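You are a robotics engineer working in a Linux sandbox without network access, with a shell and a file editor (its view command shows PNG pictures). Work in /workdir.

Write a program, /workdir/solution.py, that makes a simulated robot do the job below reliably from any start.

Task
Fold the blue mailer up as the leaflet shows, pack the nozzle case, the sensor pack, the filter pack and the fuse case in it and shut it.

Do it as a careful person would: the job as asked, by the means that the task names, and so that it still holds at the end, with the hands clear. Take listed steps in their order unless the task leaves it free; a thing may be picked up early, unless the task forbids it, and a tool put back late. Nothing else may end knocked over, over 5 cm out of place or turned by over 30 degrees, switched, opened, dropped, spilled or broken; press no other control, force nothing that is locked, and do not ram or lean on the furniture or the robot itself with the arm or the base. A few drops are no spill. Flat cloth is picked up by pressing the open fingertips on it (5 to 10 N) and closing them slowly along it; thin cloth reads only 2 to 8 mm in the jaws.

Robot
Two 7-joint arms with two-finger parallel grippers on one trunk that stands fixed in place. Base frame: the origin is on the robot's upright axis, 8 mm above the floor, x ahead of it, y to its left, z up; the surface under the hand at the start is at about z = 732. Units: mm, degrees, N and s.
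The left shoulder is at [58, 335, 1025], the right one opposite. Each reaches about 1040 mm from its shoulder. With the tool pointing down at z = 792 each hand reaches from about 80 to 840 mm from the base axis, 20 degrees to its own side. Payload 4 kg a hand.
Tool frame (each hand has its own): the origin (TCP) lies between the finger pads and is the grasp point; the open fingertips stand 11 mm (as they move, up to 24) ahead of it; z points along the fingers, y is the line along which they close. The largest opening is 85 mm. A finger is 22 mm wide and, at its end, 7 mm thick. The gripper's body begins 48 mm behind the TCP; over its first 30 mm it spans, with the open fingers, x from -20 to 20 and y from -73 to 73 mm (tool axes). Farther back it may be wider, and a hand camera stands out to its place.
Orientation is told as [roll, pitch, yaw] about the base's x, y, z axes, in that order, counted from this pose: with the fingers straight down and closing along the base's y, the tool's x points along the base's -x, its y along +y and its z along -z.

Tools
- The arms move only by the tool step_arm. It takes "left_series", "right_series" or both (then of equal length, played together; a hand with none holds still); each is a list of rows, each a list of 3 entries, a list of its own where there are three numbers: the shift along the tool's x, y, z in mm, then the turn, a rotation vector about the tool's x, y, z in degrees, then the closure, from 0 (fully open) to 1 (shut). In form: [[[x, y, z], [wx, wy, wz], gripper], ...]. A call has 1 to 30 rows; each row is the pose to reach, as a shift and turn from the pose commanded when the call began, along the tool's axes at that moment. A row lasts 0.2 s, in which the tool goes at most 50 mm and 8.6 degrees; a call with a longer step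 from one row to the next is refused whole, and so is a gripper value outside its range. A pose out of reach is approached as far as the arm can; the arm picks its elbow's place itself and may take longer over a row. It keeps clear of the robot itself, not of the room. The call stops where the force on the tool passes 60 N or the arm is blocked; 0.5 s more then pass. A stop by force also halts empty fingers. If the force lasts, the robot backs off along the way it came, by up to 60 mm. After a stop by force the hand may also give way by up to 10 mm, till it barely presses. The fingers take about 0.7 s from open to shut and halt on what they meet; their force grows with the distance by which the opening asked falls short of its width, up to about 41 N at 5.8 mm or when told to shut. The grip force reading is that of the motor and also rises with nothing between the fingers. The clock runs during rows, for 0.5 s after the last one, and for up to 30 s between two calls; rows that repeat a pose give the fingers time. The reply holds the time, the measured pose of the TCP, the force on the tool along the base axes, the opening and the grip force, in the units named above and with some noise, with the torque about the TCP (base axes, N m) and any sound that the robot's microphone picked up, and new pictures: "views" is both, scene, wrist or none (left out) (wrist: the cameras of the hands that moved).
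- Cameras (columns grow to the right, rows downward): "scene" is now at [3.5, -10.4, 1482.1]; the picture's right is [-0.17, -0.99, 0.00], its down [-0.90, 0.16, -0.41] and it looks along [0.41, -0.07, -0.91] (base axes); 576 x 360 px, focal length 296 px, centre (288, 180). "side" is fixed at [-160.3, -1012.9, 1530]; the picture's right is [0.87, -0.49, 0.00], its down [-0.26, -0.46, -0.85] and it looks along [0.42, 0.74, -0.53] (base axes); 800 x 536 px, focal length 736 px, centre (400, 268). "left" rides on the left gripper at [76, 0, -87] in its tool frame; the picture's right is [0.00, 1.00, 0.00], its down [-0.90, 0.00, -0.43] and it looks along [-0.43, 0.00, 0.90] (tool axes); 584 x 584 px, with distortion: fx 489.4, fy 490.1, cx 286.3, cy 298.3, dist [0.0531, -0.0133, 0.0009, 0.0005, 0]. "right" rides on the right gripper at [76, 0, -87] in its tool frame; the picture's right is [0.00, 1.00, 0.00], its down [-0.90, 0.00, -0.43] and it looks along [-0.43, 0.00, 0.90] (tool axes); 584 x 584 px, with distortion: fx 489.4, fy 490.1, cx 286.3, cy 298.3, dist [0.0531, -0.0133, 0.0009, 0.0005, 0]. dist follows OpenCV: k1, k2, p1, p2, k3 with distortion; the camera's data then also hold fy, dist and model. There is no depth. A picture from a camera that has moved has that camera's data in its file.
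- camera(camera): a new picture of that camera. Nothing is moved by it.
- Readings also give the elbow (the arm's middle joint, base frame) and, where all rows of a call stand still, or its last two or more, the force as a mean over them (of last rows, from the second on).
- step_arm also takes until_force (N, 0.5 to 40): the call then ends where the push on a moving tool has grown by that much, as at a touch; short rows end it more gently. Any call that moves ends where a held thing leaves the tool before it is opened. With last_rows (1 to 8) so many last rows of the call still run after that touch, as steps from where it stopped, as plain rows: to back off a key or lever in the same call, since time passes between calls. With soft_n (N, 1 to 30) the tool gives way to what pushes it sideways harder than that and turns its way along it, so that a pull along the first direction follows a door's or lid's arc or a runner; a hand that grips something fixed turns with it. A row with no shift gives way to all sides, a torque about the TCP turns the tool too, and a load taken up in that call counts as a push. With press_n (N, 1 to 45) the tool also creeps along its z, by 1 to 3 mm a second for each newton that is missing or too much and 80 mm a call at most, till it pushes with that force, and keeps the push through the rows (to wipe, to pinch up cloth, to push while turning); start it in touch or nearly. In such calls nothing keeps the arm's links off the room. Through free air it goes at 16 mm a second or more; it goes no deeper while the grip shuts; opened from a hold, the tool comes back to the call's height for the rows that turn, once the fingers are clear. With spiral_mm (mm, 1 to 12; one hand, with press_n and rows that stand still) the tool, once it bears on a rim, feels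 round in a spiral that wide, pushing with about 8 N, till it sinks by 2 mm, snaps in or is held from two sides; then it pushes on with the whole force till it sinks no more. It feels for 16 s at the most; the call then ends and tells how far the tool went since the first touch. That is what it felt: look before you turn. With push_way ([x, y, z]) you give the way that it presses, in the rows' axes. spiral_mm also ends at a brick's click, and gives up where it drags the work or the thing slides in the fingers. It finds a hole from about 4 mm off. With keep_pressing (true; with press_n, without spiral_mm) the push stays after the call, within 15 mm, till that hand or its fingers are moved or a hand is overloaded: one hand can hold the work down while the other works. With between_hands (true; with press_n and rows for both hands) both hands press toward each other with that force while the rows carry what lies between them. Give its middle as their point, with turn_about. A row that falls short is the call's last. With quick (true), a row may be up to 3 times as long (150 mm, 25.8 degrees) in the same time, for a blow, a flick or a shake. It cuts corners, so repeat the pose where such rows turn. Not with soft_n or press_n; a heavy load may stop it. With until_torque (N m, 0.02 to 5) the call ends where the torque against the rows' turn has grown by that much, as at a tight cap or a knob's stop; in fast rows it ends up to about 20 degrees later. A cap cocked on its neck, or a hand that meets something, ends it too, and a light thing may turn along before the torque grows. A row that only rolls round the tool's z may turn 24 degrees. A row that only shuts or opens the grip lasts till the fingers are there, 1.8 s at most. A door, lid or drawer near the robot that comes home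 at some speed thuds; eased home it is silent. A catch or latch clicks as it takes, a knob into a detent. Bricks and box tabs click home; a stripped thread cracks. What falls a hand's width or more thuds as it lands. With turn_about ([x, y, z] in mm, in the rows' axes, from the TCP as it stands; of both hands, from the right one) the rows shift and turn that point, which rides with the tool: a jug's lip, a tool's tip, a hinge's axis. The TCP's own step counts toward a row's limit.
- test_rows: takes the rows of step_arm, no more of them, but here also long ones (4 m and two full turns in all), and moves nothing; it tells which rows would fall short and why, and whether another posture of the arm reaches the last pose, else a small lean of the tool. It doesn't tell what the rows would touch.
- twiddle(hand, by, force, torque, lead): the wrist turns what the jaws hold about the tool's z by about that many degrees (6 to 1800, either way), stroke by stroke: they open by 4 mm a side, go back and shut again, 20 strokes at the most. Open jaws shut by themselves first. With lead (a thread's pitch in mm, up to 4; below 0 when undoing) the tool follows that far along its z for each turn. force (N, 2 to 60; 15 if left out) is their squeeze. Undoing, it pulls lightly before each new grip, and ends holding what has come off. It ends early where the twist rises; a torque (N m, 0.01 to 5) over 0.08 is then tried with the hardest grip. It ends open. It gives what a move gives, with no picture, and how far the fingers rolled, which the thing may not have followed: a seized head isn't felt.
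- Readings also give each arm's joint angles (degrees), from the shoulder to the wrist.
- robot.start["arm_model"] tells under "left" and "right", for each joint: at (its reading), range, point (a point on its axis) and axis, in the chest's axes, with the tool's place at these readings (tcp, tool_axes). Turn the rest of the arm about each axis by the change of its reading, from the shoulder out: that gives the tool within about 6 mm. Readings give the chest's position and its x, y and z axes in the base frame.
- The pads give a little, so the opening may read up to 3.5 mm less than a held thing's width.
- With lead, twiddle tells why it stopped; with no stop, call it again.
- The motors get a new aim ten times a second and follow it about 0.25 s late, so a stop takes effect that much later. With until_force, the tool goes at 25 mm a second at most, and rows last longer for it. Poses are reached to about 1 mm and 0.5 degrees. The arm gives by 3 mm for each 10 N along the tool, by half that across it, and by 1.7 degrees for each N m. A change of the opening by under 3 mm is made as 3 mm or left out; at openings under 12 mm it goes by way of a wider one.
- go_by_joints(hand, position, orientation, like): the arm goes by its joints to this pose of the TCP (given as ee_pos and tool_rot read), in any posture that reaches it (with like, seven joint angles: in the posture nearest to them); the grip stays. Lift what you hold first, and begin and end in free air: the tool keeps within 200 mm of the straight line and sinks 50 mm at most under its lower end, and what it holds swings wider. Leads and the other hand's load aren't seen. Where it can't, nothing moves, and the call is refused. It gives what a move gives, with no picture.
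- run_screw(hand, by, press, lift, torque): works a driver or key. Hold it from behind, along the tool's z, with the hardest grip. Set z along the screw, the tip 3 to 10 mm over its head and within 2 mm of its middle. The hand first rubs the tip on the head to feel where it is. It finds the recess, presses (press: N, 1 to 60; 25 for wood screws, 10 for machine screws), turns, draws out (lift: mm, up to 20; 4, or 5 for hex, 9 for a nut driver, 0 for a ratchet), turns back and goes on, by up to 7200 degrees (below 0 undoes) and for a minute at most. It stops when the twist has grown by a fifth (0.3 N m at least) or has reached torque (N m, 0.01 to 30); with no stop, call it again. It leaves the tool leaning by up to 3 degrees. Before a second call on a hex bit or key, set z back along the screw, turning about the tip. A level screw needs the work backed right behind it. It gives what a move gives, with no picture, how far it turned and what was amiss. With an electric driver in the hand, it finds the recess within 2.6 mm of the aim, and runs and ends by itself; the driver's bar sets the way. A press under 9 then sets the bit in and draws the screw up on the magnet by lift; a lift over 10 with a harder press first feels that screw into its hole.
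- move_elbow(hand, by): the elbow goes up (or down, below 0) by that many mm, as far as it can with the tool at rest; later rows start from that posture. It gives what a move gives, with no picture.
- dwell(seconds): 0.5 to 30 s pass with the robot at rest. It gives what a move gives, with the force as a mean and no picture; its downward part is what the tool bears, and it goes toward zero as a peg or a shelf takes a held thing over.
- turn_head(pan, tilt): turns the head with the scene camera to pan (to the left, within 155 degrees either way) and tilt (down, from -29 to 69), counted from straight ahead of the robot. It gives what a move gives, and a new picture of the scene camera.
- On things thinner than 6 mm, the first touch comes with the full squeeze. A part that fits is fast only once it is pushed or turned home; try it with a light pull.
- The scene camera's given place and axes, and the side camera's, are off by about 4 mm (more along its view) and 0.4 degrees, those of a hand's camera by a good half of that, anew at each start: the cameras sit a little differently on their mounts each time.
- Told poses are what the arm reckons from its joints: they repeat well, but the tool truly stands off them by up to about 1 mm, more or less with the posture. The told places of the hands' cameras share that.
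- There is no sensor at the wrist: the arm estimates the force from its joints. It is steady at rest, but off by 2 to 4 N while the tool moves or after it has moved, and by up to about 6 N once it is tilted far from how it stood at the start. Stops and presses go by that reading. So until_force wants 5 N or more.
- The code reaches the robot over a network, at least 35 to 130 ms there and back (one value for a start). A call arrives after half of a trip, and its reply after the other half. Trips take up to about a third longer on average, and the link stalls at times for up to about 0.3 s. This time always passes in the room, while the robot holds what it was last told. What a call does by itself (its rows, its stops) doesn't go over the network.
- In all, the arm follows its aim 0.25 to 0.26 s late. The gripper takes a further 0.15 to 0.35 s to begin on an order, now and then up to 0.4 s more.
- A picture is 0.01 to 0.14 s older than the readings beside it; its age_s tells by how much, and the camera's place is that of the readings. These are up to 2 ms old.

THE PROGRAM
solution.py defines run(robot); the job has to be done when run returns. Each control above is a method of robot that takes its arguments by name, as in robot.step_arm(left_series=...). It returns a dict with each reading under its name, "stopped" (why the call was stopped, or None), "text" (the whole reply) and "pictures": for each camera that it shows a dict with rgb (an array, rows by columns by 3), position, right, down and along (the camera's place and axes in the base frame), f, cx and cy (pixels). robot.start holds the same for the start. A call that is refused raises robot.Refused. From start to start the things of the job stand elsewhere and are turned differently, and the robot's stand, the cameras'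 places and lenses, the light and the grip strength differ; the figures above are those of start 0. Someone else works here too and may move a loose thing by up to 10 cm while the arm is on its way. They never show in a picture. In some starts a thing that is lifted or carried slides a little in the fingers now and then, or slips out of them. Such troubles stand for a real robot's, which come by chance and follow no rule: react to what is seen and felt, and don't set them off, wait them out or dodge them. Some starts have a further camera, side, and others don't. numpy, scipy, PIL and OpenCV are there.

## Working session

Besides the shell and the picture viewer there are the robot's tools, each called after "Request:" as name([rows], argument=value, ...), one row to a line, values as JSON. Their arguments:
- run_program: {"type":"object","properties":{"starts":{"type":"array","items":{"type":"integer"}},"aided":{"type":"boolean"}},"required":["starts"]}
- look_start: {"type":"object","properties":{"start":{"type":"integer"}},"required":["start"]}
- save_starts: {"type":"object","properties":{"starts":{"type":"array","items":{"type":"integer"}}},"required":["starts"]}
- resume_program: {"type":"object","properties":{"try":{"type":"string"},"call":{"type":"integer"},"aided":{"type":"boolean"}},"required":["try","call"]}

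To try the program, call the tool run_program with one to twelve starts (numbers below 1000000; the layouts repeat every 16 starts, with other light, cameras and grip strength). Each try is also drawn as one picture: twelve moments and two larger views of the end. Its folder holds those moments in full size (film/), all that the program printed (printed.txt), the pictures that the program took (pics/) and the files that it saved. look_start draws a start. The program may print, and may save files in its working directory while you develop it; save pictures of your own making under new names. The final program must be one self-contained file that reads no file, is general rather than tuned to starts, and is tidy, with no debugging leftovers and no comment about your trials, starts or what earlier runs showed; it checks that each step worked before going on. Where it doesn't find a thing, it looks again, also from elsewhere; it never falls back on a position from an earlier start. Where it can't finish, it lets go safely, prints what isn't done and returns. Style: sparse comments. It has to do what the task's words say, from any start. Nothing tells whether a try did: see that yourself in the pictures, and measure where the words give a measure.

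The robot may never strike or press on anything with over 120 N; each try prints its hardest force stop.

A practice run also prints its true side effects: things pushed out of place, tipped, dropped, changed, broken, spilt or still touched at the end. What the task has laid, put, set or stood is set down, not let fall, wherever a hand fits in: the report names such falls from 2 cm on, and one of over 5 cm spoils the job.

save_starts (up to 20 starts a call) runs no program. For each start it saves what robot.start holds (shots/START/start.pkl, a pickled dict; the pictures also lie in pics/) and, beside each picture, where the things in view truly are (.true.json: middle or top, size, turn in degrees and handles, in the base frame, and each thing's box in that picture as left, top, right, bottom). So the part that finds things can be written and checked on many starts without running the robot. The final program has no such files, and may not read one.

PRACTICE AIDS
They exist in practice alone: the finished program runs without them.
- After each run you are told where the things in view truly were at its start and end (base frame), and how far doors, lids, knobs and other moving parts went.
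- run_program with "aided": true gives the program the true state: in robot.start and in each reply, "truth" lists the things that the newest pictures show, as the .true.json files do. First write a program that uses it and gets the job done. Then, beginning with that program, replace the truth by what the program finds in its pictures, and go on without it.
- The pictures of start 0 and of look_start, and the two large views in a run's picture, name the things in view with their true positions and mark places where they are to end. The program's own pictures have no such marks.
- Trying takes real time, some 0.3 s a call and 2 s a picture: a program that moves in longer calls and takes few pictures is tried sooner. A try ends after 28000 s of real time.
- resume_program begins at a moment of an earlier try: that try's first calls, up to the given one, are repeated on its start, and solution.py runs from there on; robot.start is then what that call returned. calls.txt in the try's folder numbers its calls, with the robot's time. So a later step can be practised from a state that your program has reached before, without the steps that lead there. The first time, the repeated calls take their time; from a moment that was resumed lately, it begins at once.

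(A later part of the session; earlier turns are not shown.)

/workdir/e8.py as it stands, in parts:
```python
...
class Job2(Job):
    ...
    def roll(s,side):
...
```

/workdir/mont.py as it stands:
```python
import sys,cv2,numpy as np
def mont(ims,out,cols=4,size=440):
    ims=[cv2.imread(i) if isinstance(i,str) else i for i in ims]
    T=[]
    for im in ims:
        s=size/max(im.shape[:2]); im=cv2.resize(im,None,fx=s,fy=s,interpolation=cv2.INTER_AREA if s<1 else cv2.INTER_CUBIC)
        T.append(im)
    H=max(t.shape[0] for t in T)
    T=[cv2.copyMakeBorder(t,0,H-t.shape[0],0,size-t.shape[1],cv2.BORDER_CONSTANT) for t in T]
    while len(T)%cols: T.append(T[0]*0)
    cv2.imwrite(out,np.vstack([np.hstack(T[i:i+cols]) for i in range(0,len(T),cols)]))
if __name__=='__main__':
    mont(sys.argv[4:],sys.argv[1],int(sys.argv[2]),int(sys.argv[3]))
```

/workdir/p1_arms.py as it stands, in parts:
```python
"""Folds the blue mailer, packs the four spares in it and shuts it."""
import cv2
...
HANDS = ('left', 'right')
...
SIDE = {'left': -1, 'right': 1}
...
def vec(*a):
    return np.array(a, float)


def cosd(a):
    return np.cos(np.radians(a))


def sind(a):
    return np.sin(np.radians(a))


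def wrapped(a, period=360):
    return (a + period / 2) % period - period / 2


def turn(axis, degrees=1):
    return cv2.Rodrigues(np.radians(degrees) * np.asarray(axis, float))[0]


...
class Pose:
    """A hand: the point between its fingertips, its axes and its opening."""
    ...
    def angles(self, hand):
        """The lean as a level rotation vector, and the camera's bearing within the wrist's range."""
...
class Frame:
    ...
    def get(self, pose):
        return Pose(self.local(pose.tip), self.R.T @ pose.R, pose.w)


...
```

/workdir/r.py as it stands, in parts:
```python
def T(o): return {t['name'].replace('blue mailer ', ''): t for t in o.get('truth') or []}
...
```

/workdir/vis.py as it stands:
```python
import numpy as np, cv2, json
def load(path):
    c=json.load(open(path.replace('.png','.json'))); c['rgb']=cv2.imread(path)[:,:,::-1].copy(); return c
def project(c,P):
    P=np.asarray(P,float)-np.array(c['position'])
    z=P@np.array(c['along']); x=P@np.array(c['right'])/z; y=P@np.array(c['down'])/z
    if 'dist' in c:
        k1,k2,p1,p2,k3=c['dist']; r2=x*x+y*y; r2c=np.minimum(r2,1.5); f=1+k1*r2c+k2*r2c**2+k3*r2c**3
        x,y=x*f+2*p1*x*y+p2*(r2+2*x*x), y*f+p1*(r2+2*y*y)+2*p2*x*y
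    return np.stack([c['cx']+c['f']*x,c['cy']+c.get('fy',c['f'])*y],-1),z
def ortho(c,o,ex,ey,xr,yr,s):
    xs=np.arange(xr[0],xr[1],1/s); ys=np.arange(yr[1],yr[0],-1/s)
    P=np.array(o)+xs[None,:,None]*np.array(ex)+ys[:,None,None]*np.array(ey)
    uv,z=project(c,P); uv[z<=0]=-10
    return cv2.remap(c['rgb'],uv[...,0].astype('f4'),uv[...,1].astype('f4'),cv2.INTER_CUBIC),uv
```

```bash
cd /workdir && cat > c2.py <<'E'
import pickle,numpy as np,glob,cv2
from vis import project
from mont import mont
ims=[]
for f in sorted(glob.glob('runs/05[23]_*/shots.pkl')):
    S=pickle.load(open(f,'rb')); T=S[0][3]
    for tag,c,p,t,r in [S[0]]*4+S[7:]:
        n=tag if c!='scene' else S[7+len(ims)%4][0]
        k=T[n]; o=np.array([*k['centre'][:2],k['foot_top_z'][1]]); a=np.radians(k['yaw']); ex=np.array([np.cos(a),np.sin(a),0]); ey=np.cross([0,0,1],ex)
        xs=np.arange(-50,50,.5); ys=np.arange(40,-40,-.5)
        uv,z=project(p,o+xs[None,:,None]*ex+ys[:,None,None]*ey)
        ims.append(cv2.remap(np.ascontiguousarray(p['rgb'][:,:,::-1]),uv[...,0].astype('f4'),uv[...,1].astype('f4'),cv2.INTER_NEAREST))
mont(ims,'v/m1.png',8,200)
E
python3 c2.py
```

```text
(no output)
```

View /workdir/v/m1.png

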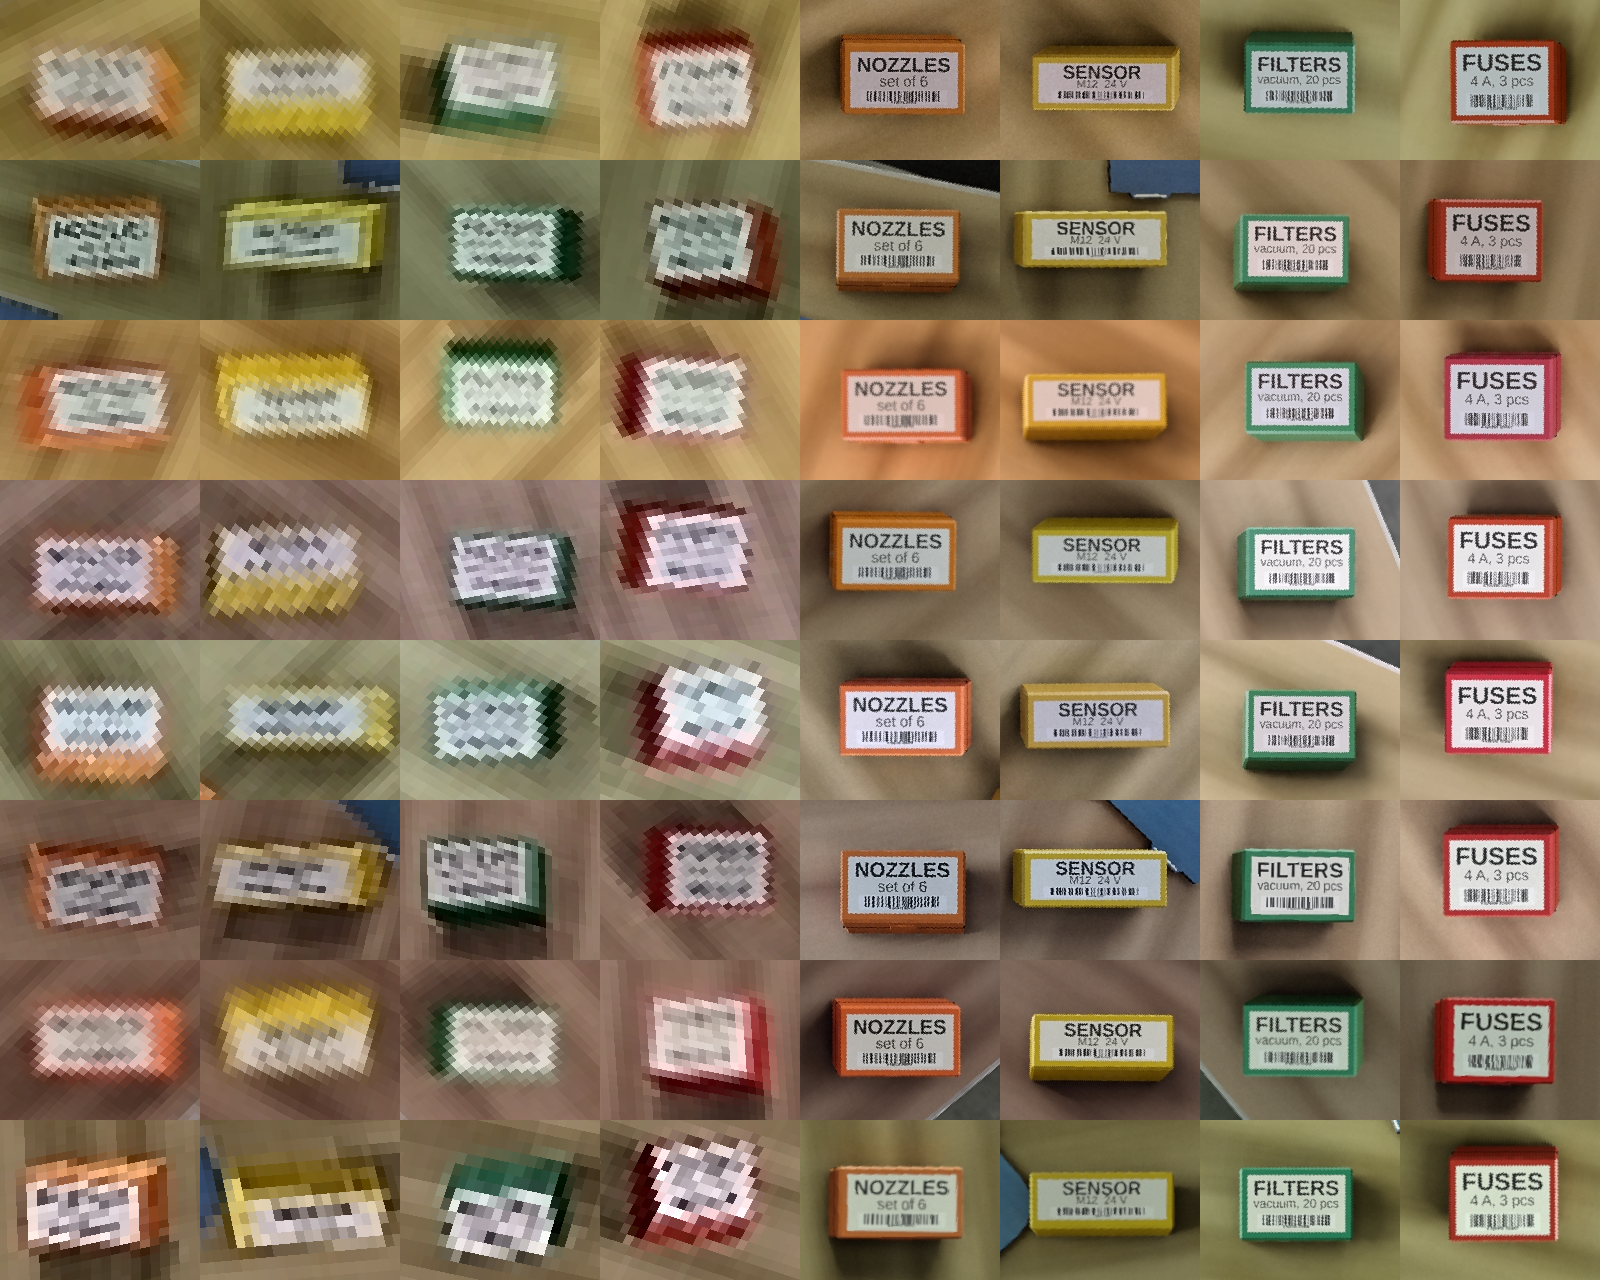

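```bash
cd /workdir && cat > c2.py <<'E'
import pickle,numpy as np,glob,cv2
for s in range(16):
    st=pickle.load(open(f'shots/{s}/start.pkl','rb')); o='%2d'%s
    for c in ('scene','left','right'):
        im=cv2.GaussianBlur(st['pictures'][c]['rgb'].astype('f4'),(0,0),1); L=np.log(im+8); u=L[...,2]-L[...,0]
        w=np.median(np.r_[u[450:560,10:60].ravel(),u[450:560,520:570].ravel()]) if c!='scene' else np.median(u[im.min(2)>np.percentile(im.min(2),85)])
        b=u[u>w+.35]; t=u[u<w-.2]
        o+=' | w%5.2f b %s t %s'%(w,np.round(np.percentile(b,[10,50,90])-w,2) if len(b)>50 else '-',np.round(np.percentile(t,[10,50,90])-w,2))
    print(o)
E
python3 c2.py; python3 - <<'E'
import cv2,glob
from mont import mont
ims=[]
for f in sorted(glob.glob('/workdir/runs/05[23]_*/pics/00[78]_*.png')): ims.append(f)
mont(ims,'/workdir/v/m1.png',6,290)
E
```

```text
 0 | w-0.06 b [0.58 0.71 0.76] t [-0.69 -0.55 -0.42] | w-0.10 b [0.7  0.75 0.81] t [-0.71 -0.56 -0.46] | w 0.03 b [0.69 0.78 0.84] t [-0.64 -0.53 -0.44]
 1 | w 0.06 b [0.45 0.73 0.87] t [-0.75 -0.62 -0.35] | w-0.11 b [0.71 0.82 0.89] t [-0.69 -0.57 -0.49] | w-0.17 b [0.73 0.79 0.84] t [-0.57 -0.47 -0.4 ]
 2 | w 0.04 b [0.5  0.57 0.62] t [-0.48 -0.39 -0.29] | w-0.09 b [0.56 0.61 0.66] t [-0.46 -0.37 -0.31] | w-0.11 b [0.64 0.71 0.76] t [-0.48 -0.39 -0.33]
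 3 | w-0.00 b [0.45 0.64 0.7 ] t [-0.75 -0.56 -0.32] | w-0.20 b [0.6  0.65 0.7 ] t [-0.71 -0.57 -0.47] | w-0.03 b [0.56 0.64 0.69] t [-0.55 -0.43 -0.35]
 4 | w 0.03 b [0.44 0.73 0.82] t [-0.67 -0.51 -0.3 ] | w-0.05 b [0.65 0.75 0.85] t [-0.65 -0.54 -0.47] | w-0.08 b [0.69 0.83 0.9 ] t [-0.57 -0.45 -0.37]
 5 | w 0.05 b [0.41 0.58 0.64] t [-0.38 -0.31 -0.25] | w 0.05 b [0.58 0.63 0.69] t [-0.49 -0.42 -0.37] | w 0.03 b [0.5  0.55 0.6 ] t [-0.38 -0.32 -0.28]
 6 | w 0.02 b [0.42 0.75 0.84] t [-0.67 -0.53 -0.29] | w 0.08 b [0.61 0.68 0.73] t [-0.59 -0.49 -0.39] | w 0.01 b [0.76 0.87 0.94] t [-0.67 -0.55 -0.47]
 7 | w-0.02 b [0.37 0.66 0.74] t [-0.42 -0.36 -0.31] | w 0.14 b [0.56 0.62 0.68] t [-0.46 -0.4  -0.35] | w 0.03 b [0.57 0.63 0.69] t [-0.41 -0.35 -0.31]
 8 | w-0.08 b [0.47 0.71 0.77] t [-0.4  -0.34 -0.24] | w-0.06 b [0.66 0.77 0.83] t [-0.34 -0.28 -0.24] | w-0.10 b [0.77 0.84 0.91] t [-0.31 -0.25 -0.21]
 9 | w-0.01 b [0.38 0.57 0.68] t [-0.47 -0.38 -0.28] | w-0.00 b [0.57 0.63 0.68] t [-0.55 -0.46 -0.41] | w-0.03 b [0.62 0.69 0.75] t [-0.49 -0.4  -0.34]
10 | w 0.01 b [0.37 0.62 0.68] t [-0.47 -0.38 -0.27] | w-0.05 b [0.57 0.63 0.69] t [-0.48 -0.4  -0.35] | w 0.00 b [0.66 0.72 0.78] t [-0.44 -0.36 -0.31]
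11 | w-0.00 b [0.45 0.61 0.66] t [-0.45 -0.36 -0.28] | w-0.14 b [0.67 0.73 0.78] t [-0.5  -0.43 -0.36] | w-0.10 b [0.61 0.67 0.73] t [-0.41 -0.35 -0.3 ]
12 | w-0.02 b [0.5  0.59 0.65] t [-0.48 -0.39 -0.24] | w-0.07 b [0.6  0.64 0.69] t [-0.45 -0.36 -0.31] | w-0.15 b [0.73 0.8  0.85] t [-0.45 -0.35 -0.28]
13 | w-0.05 b [0.43 0.7  0.78] t [-0.73 -0.57 -0.32] | w-0.10 b [0.59 0.67 0.73] t [-0.61 -0.46 -0.39] | w-0.04 b [0.71 0.76 0.82] t [-0.54 -0.42 -0.34]
14 | w 0.00 b [0.51 0.71 0.79] t [-0.49 -0.4  -0.25] | w-0.06 b [0.64 0.7  0.76] t [-0.43 -0.34 -0.29] | w-0.07 b [0.67 0.75 0.81] t [-0.39 -0.32 -0.27]
15 | w 0.12 b [0.36 0.54 0.6 ] t [-0.44 -0.36 -0.29] | w 0.11 b [0.46 0.51 0.57] t [-0.5  -0.39 -0.34] | w 0.04 b [0.5  0.55 0.59] t [-0.46 -0.38 -0.33]
```

View /workdir/v/m1.png

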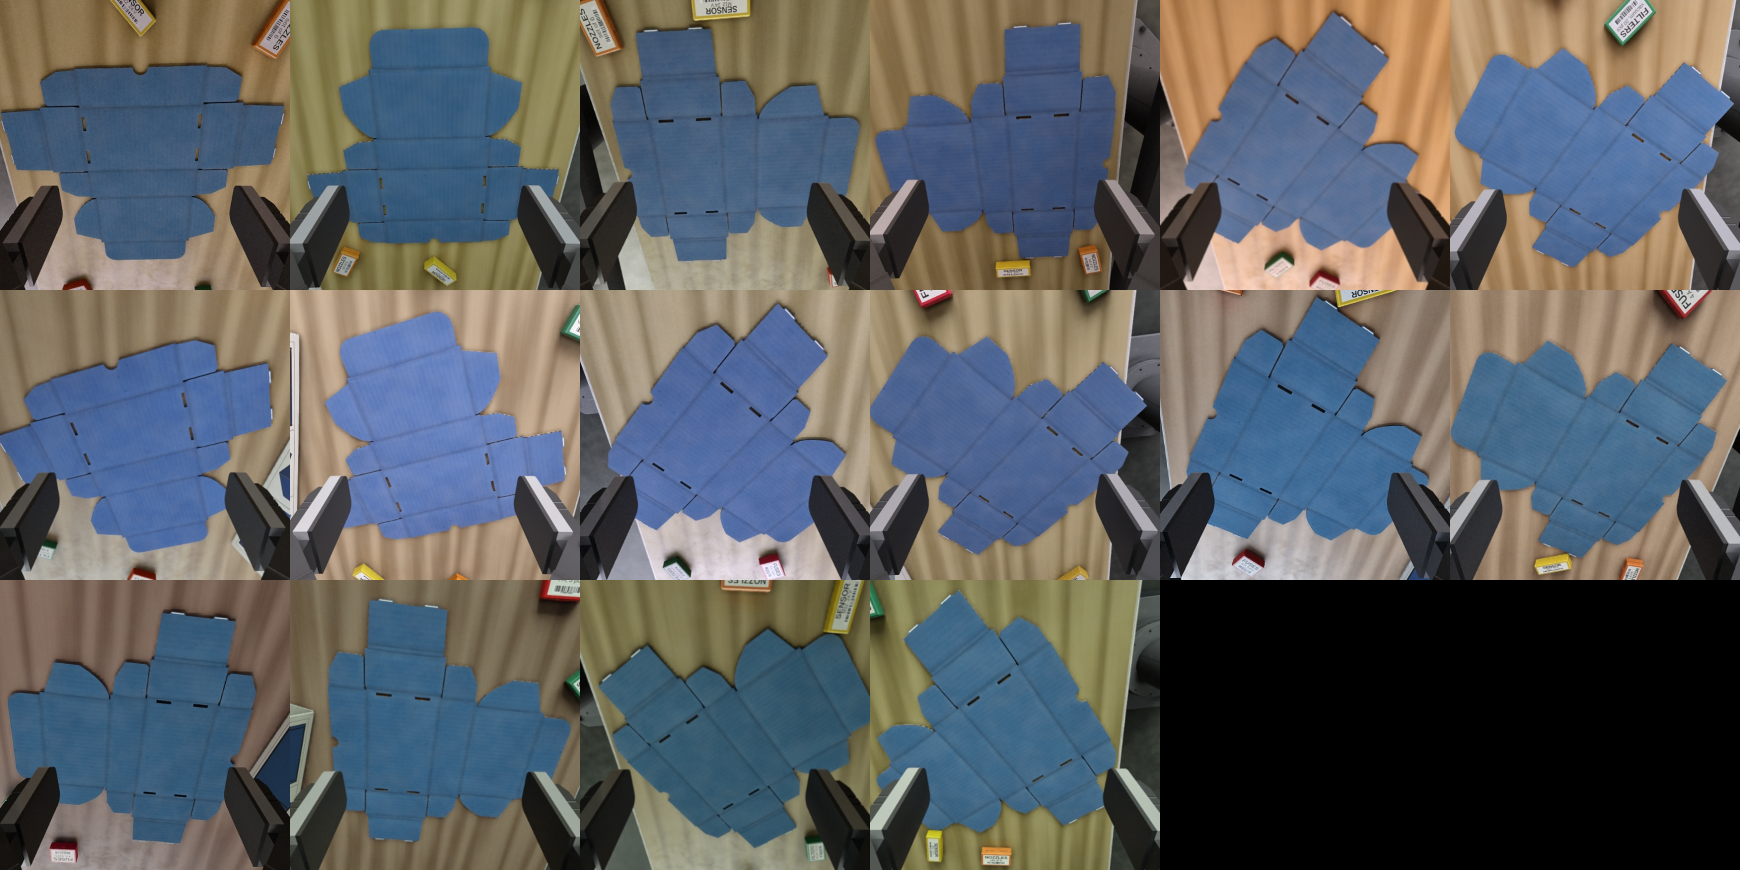

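```bash
cd /workdir && cat > p2_model.py <<'E'


# The mailer's frame: origin under the middle of its base, x along its length, y towards the lid.
CARD = 2.8
PACKS = {'nozzle case': (62, 36, 16), 'sensor pack': (72, 28, 17), 'filter pack': (56, 36, 16),
         'fuse case': (54, 42, 16)}
PACK_HUES = {'nozzle case': 22, 'sensor pack': 50, 'filter pack': 148, 'fuse case': 0}


def both_halves(points):
    return points + [(-x, y) for x, y in points]


def blank_panels():
    """Each panel's parent, a point on its crease, the way it runs from there and its flat outline."""
    panels = {
        'base': (None, (0, 0), Y, both_halves([(98, -56.5), (98, 56.5)])),
        'front': ('base', (0, -56.5), -Y, both_halves([(95, -113.5), (95, -56.5)])),
        'back': ('base', (0, 56.5), Y, both_halves([(95, 56.5), (95, 113.5)])),
        'lid': ('back', (0, 113.5), Y, both_halves([(87, 113.5), (87, 222.8)])),
        'flap': ('lid', (0, 222.8), Y, both_halves([(83, 222.8), (83, 257), (77, 268), (66, 273.5)])),
    }
    for hand, side in SIDE.items():
        for part, parent, outline in (
                ('outer', 'base', [(98, -58.5), (155.6, -58.5), (155.6, 58.5), (98, 58.5)]),
                ('top', hand + ' outer', [(155.6, -54.5), (162.2, -54.5), (162.2, 54.5), (155.6, 54.5)]),
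                ('inner', hand + ' top', [(162.2, -54.5), (217.5, -51), (217.5, 51), (162.2, 54.5)]),
                ('front ear', 'front', [(95, -111), (123, -110.5), (148, -95), (148, -59), (95, -59)]),
                ('back ear', 'back', [(95, 59), (148, 59), (148, 95), (123, 110.5), (95, 111)]),
                ('wing', 'lid', [(87, 116), (94, 117), (103, 121), (113, 129.5), (123, 143), (134.8, 163.5),
                                 (134.8, 200), (87, 216)])):
            panels[f'{hand} {part}'] = (parent, (outline[0][0] * side, 0), X * side,
                                        [(x * side, y) for x, y in outline])
    return panels


PANELS = blank_panels()
CORNERS = {name: np.array([(x, y, z) for x, y in panel[3] for z in (0, CARD)]) for name, panel in PANELS.items()}


def mailer_frame(state):
    return Frame([state['x'], state['y'], state['z']], state['yaw'])


def panel_corners(state):
    """The corners of every panel in the base frame, for the mailer's place and crease angles."""
    frame = mailer_frame(state)
    placed = {None: (frame.R, frame.origin)}
    for name, (parent, crease, out, _) in PANELS.items():
        R, origin = placed[parent]
        pivot, bent = vec(*crease, CARD / 2), R @ turn((out[1], -out[0], 0), state[name])
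        placed[name] = bent, origin + (R - bent) @ pivot
    return [CORNERS[name] @ placed[name][0].T + placed[name][1] for name in PANELS]


class Crease:
    """A hinge through point; its panel runs along out when flat and folds towards up."""

    def __init__(self, point, out, up=Z):
        self.point, self.out, self.up = np.array(point, float), out, up

    def along(self, angle):
        return cosd(angle) * self.out + sind(angle) * self.up

    def behind(self, angle):
        return self.along(angle - 90)

    def face(self, angle, radius):
        return self.point + radius * self.along(angle) + 1.3 * self.behind(angle)

    def finger(self, corner, slope):
        """Shut fingers that rise at slope from their leading corner, with the camera behind them."""
        x, z = self.behind(slope), -self.along(slope)
        return Pose(corner + 11 * x, np.array([x, np.cross(z, x), z]).T, 0)
E
cat > p3_vision.py <<'E'


class Plan:
    """A level map of a part of the room; its columns run along x and its rows along y."""

    def __init__(self, low, high, step):
        self.low, self.step = np.array(low[:2], float), step
        self.grid = np.stack(np.meshgrid(np.arange(low[0], high[0], step), np.arange(low[1], high[1], step)), -1)

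    def cell(self, points):
        return (np.asarray(points)[..., :2] - self.low) / self.step

    def place(self, cell):
        return self.low + np.asarray(cell) * self.step

    def cover(self, shapes):
        return filled(self.grid.shape[:2], [self.cell(shape) for shape in shapes])


ROOM = Plan((0, -760), (1100, 760), 4)


def filled(size, shapes):
    mask = np.zeros(size, np.uint8)
    for shape in shapes:
        cv2.fillConvexPoly(mask, cv2.convexHull(np.int32(np.round(shape * 16))), 1, shift=4)
    return mask > 0


def sampled(image, pixels):
    pixels = np.float32(pixels)
    return cv2.remap(np.float32(image), pixels[..., 0], pixels[..., 1], cv2.INTER_LINEAR)


def blueness(rgb):
    logs = np.log(cv2.GaussianBlur(np.float32(rgb), (0, 0), 0.8) + 8)
    return logs[..., 2] - logs[..., 0]


def colour_cast(camera, rgb):
    """How blue grey things look: the open fingers for a hand camera, else the palest things in view."""
    if camera in HANDS:
        return np.median(blueness(rgb)[-130:-20, np.r_[10:60, -60:-10]])
    return np.median(blueness(rgb)[rgb.min(2) >= np.percentile(rgb.min(2), 85)])


class View:
    """A picture freed of lens distortion, with its pixels sorted into card, table and neither."""

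    def __init__(self, camera, picture, cast):
        self.camera, self.position = camera, np.array(picture['position'])
        self.axes = np.array([picture['right'], picture['down'], picture['along']]).T
        self.K = np.array([[picture['f'], 0, picture['cx']], [0, picture.get('fy', picture['f']), picture['cy']],
                           [0, 0, 1]])
        self.rgb = cv2.undistort(np.uint8(picture['rgb']), self.K, np.array(picture.get('dist', [0.] * 5)))
        self.tint = blueness(self.rgb) - cast
        self.card = ndimage.binary_opening(self.tint > 0.28, np.ones((2, 2)))
        self.table = (self.tint < -0.16) & (self.rgb[..., 0] > 35)
        self.vote = np.float32(self.card) - self.table
        self.edges, self.normals = self.card_edges()

    def placed(self, state):
        """The camera's place and axes, set right by what is known of its mount."""
        fix = [state.get((self.camera, i), 0) for i in range(6)]
        return self.position + self.axes @ fix[:3], self.axes @ turn(fix[3:])

    def project(self, points, state):
        position, axes = self.placed(state)
        seen = (points - position) @ (axes @ self.K.T)
        return seen[..., :2] / np.maximum(seen[..., 2:], 20)

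    def laid_on(self, plan, image, z, state):
        return sampled(image, self.project(np.insert(plan.grid * 1., 2, z, axis=2), state))

    def card_edges(self):
        """Points where card borders on table, finer than a pixel, and their outward normals."""
        rows, columns = np.nonzero(self.card & ~ndimage.binary_erosion(self.card))
        slope = np.gradient(cv2.GaussianBlur(np.float32(self.card), (0, 0), 1.5))
        normals = -np.c_[slope[1][rows, columns], slope[0][rows, columns]]
        size = np.linalg.norm(normals, axis=1)
        points, normals = np.c_[columns, rows][size > 0.1][:30000], (normals[size > 0.1] / size[size > 0.1, None])[:30000]
        if not len(points):
            return points, normals
        steps = np.arange(-2, 4.1, 0.5)
        lines = points[:, None] + steps[:, None] * normals[:, None]
        red = np.float32(self.rgb[..., 0])
        rise = np.maximum(np.diff(sampled(red - 0.4 * self.rgb[..., 2], lines)), 0) ** 2 + 1e-6
        offset = rise @ (steps[1:] - 0.25) / rise.sum(1)
        keep = sampled(self.table, lines)[:, -2:].min(1) > 0.7
        return (points + offset[:, None] * normals)[keep], normals[keep]

    def outlines(self, state, corners=None):
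        corners = corners or panel_corners(state)
        return np.split(self.project(np.vstack(corners), state), np.cumsum([len(c) for c in corners[:-1]]))

    def pair_edges(self, state, reach):
        """Pairs the card's edge points with the sides of the model's silhouette that they lie near."""
        outlines = self.outlines(state)
        pixels, inside = np.vstack(outlines), filled(self.card.shape, outlines)
        firsts = np.cumsum([0] + [len(o) for o in outlines])
        hulls = [cv2.convexHull(np.float32(o), returnPoints=False)[:, 0] + first for o, first in zip(outlines, firsts)]
        sides = np.vstack([np.c_[hull, np.roll(hull, -1)] for hull in hulls])
        runs = pixels[sides[:, 1]] - pixels[sides[:, 0]]
        lengths = np.linalg.norm(runs, axis=1) + 1e-6
        counts = np.clip(lengths, 1, 800).astype(int)
        which = np.repeat(np.arange(len(sides)), counts)
        share = np.concatenate([(np.arange(n) + 0.5) / n for n in counts])
        points = pixels[sides[which, 0]] + share[:, None] * runs[which]
        normals = (runs[:, ::-1] * (1, -1) / lengths[:, None])[which]
        beyond = np.round(points + 2 * normals).astype(int)
        rim = ((beyond >= 0) & (beyond < self.card.shape[::-1])).all(1)
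        rim[rim] = ~inside[beyond[rim, 1], beyond[rim, 0]]
        distance, nearest = cKDTree(np.c_[points, normals * reach * 1.4][rim]).query(
            np.c_[self.edges, self.normals * reach * 1.4])
        near = distance < reach
        return self.edges[near], sides[which[rim][nearest[near]]]


def edge_gaps(views, pairs, state):
    corners, gaps = np.vstack(panel_corners(state)), []
    for view, (points, sides) in zip(views, pairs):
        pixels = view.project(corners, state)
        run, off = pixels[sides[:, 1]] - pixels[sides[:, 0]], points - pixels[sides[:, 0]]
        gaps.append((off[:, 0] * run[:, 1] - off[:, 1] * run[:, 0]) / (np.linalg.norm(run, axis=1) + 1e-6))
    return np.concatenate(gaps)


def refined(views, state, loose):
    """Fits the model's silhouette to the card's edges. loose tells how far each free figure may be off."""
    names, spread = list(loose), np.array(list(loose.values()), float)
    first = np.array([state.get(name, 0.) for name in names], float)
    values = first.copy()
    for reach in (16, 16, 10, 10, 6, 4, 3, 3):
        state = {**state, **dict(zip(names, values))}
        pairs = [view.pair_edges(state, reach if view.camera in HANDS else max(reach / 3, 2.5)) for view in views]
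        gaps = edge_gaps(views, pairs, state)
        slopes = np.array([(edge_gaps(views, pairs, {**state, name: state[name] + 0.05}) - gaps) / 0.05
                           for name in names])
        weighted = slopes * 0.2 / (1 + (4 * gaps / reach) ** 2)
        doubt = np.linalg.inv(weighted @ slopes.T + np.diag(spread ** -2))
        values -= doubt @ (weighted @ gaps + (values - first) / spread ** 2)
    return {**state, **dict(zip(names, values))}, dict(zip(names, np.sqrt(np.diag(doubt))))


def support(views, state):
    corners = panel_corners(state)
    return sum(view.vote[::2, ::2][filled(view.vote[::2, ::2].shape, [o / 2 for o in view.outlines(state, corners)])].sum()
               * (1 if view.camera in HANDS else 8) for view in views)


def best_angles(views, state, **choices):
    """Tries every mix of the given crease angles; on a tie the angles believed so far win."""
    trials = [state] + [{**state, **dict(zip(choices, mix))} for mix in itertools.product(*choices.values())]
    return max(trials, key=lambda trial: support(views, trial))


def best_place(view, state, yaws):
    """Slides the model's shadow on the table, as the camera would cast it, over the picture."""
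    votes, eye = view.laid_on(ROOM, view.vote, state['z'], state), view.placed(state)[0]
    patch, found = Plan((-340, -340), (340, 340), ROOM.step), []
    votes = np.pad(votes, len(patch.grid) // 2)
    for yaw in yaws:
        shadows = [eye + (c - eye) * (eye[2] - state['z']) / (eye[2] - c[:, 2:]) - vec(state['x'], state['y'], 0)
                   for c in panel_corners({**state, 'yaw': yaw})]
        _, score, _, cell = cv2.minMaxLoc(cv2.matchTemplate(votes, np.float32(patch.cover(shadows)), cv2.TM_CCORR))
        found.append((score, *ROOM.place(cell), yaw))
    return {**state, **dict(zip(('x', 'y', 'yaw'), max(found)[1:]))}


def misfit(view, state):
    """Table seen inside the model and card seen just outside it, as a share of the card seen inside."""
    inside = filled(view.card.shape, view.outlines(state))
    outside = ndimage.distance_transform_edt(~inside)
    wrong = (view.table & ndimage.binary_erosion(inside)) | (view.card & (outside > 1) & (outside < 12))
    return (wrong.sum() + 5) / ((view.card & inside).sum() + 5)
E
sed -i 's/^import cv2$/import itertools\n\nimport cv2/' p1_arms.py
cat > tv.py <<'E'
import pickle,glob,time
for f in ('p1_arms.py','p2_model.py','p3_vision.py'): exec(open(f).read())
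from mont import mont
def draw(v,st,s=1):
    im=cv2.resize(np.ascontiguousarray(v.rgb[:,:,::-1]),None,fx=s,fy=s,interpolation=cv2.INTER_CUBIC)
    for o in v.outlines(st): cv2.polylines(im,[cv2.convexHull(np.int32(np.round(((o+.5)*s-.5)*16)))],True,(0,255,255),1,cv2.LINE_AA,4)
    for p in np.round((v.edges+.5)*s-.5).astype(int): cv2.circle(im,tuple(map(int,p)),0,(0,0,255))
    return im
E
cat > t1.py <<'E'
exec(open('tv.py').read())
ims=[]; allg=[]
for f in sorted(glob.glob('runs/05[23]_*/shots.pkl')):
    S=pickle.load(open(f,'rb')); m=S[0][3]['blue mailer']; t0=time.time()
    cast={c:colour_cast(c,p['rgb']) for _,c,p,_,_ in S[:3]}
    V=[View(c,p,cast[c]) for _,c,p,_,_ in S[:7]]
    st={**dict.fromkeys(PANELS,0.),'x':450,'y':0,'z':740,'yaw':0}
    st=best_place(V[0],st,range(0,360,6)); P=lambda st:np.round([st['x']-m['centre'][0],st['y']-m['centre'][1],st['z']-m['foot_top_z'][0],wrapped(st['yaw']-m['yaw'])],1)
    a=P(st); st,_=refined(V[:1],st,dict(x=20,y=20,z=10,yaw=5)); b=P(st)
    loose=dict(x=20,y=20,z=10,yaw=5)
    for c in cast:
        for i in range(6): loose[c,i]=(4 if i<3 else .4)*(1 if c=='scene' else .55)
    st,d=refined(V,st,loose); pr=[v.pair_edges(st,3) for v in V]; g=[edge_gaps([v],[p],st) for v,p in zip(V,pr)]
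    print(f[9:16],a,b,P(st),np.round([d[k] for k in 'xyz'],2),'g',[(round(float(np.mean(x)),2),round(float(np.std(x)),2)) for x in g[:3]],'mis %.3f'%misfit(V[0],st),'%.1fs'%(time.time()-t0))
    print('    ',[np.round([st[c,i] for i in range(6)],1).tolist() for c in cast])
    pickle.dump(st,open(f.replace('shots','state'),'wb'))
    F=mailer_frame(st)
    for v in V[1:]:
        pos,ax=v.placed(st); ray=np.c_[v.edges,np.ones(len(v.edges))]@np.linalg.inv(v.K).T@ax.T
        Pw=pos+ray*((st['z']+1.4-pos[2])/ray[:,2:]); allg.append((Pw-F.origin)@F.R)
allg=np.vstack(allg); im=np.full((1640,960,3),255,np.uint8)
for p in allg:
    x,y=int(round(abs(p[0])*4)),int(round((285-p[1])*4))
    if 0<=x<960 and 0<=y<1640: im[y,x]=im[y,x]*.6
for n,c in CORNERS.items(): cv2.polylines(im,[cv2.convexHull(np.int32(np.round(np.c_[c[:,0]*4,(285-c[:,1])*4])))],True,(0,0,255),1)
cv2.imwrite('v/m1.png',cv2.rotate(im,cv2.ROTATE_90_CLOCKWISE)); np.save('v/edges.npy',allg)
E
python3 t1.py
```

```text
start13 [ 1.  1.  3. -1.] [-0.1  0.1  0.5  0.6] [-1.3  0.7 -0.5  0.3] [0.06 0.04 1.48] g [(-0.1, 0.4), (0.05, 0.65), (-0.35, 0.8)] mis 0.001 0.8s
     [[-0.4, 1.5, -0.0, -0.0, -0.0, 0.2], [-2.3, -0.3, -1.4, -0.1, 0.1, -0.0], [0.0, -0.7, 1.0, -0.2, 0.1, -0.2]]
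start2/ [ 0. -3.  2.  3.] [ 3.3  1.7 -3.3  0.1] [-0.2 -0.  -2.4  0.3] [0.04 0.05 1.48] g [(-0.08, 0.29), (-0.17, 0.61), (-0.25, 0.54)] mis 0.001 0.8s
     [[0.5, 0.7, -2.5, -0.1, 0.1, -0.1], [2.6, 2.3, 3.3, 0.2, -0.5, -0.1], [0.4, 2.8, -0.5, -0.0, 0.3, 0.1]]
start3/ [-2.  2.  4.  0.] [ 4.8  2.  -6.   0. ] [-0.6 -0.4 -0.5  0.8] [0.05 0.06 1.49] g [(-0.21, 0.33), (0.02, 0.61), (-0.2, 0.71)] mis 0.002 0.7s
     [[1.2, 0.4, -5.2, -0.1, 0.0, -0.5], [-2.2, 2.4, -1.7, 0.1, 0.3, -0.2], [-0.6, -1.7, 3.2, -0.2, 0.5, -0.3]]
start5/ [-9.  5.  7.  2.] [-1.2  5.  -0.1 -0.1] [ 0.3 -0.4 -1.9 -0.7] [0.07 0.04 1.49] g [(-0.03, 0.3), (0.14, 0.65), (-0.32, 0.78)] mis 0.001 0.7s
     [[1.3, -0.4, 1.3, -0.0, 0.3, 0.3], [0.6, 0.5, -0.1, -0.1, 0.1, 0.2], [2.6, -2.8, -2.0, -0.3, -0.2, 0.1]]
start15 [10. -1. -2. -2.] [ 3.9 -1.6  1.5 -0.1] [-0.6  0.7  0.1 -0.2] [0.06 0.06 1.51] g [(-0.13, 0.39), (-0.06, 0.67), (-0.18, 0.7)] mis 0.002 0.7s
     [[-0.4, 1.0, -0.7, -0.2, -0.1, 0.1], [-0.2, 1.3, 1.5, -0.1, 0.1, 0.0], [-0.2, 0.5, -0.8, -0.1, 0.3, -0.2]]
start7/ [10.  0.  2.  0.] [ 8.  -0.4  2.4  0.2] [ 0.9 -0.3  3.  -0.1] [0.05 0.05 1.49] g [(-0.16, 0.39), (0.11, 0.61), (-0.32, 0.67)] mis 0.001 0.7s
     [[-0.1, 2.1, -3.6, -0.2, 0.0, 0.3], [1.2, 3.9, 0.4, 0.1, -0.1, -0.1], [0.9, -0.7, 2.1, -0.4, 0.5, -0.1]]
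start8/ [ 3. -3. -3.  0.] [ 2.8 -1.5 -1.6 -0.4] [ 1.3  1.1  1.3 -0.3] [0.06 0.07 1.52] g [(-0.14, 0.29), (-0.37, 0.82), (-0.15, 0.59)] mis 0.006 0.6s
     [[-0.6, 0.2, -1.8, 0.0, -0.1, -0.1], [-1.6, -0.7, -4.3, -0.1, 0.4, -0.1], [0.1, -0.6, 4.3, -0.0, 0.1, -0.2]]
start9/ [1. 5. 9. 0.] [6.2 3.9 4.1 0.3] [0.4 1.  2.7 0.3] [0.05 0.05 1.51] g [(-0.15, 0.45), (0.03, 0.8), (-0.24, 0.62)] mis 0.001 0.7s
     [[0.7, 1.9, -2.1, -0.2, 0.1, -0.0], [0.7, -0.6, -0.4, -0.1, 0.1, 0.0], [-2.6, 0.9, 1.2, -0.0, 0.4, -0.3]]
```

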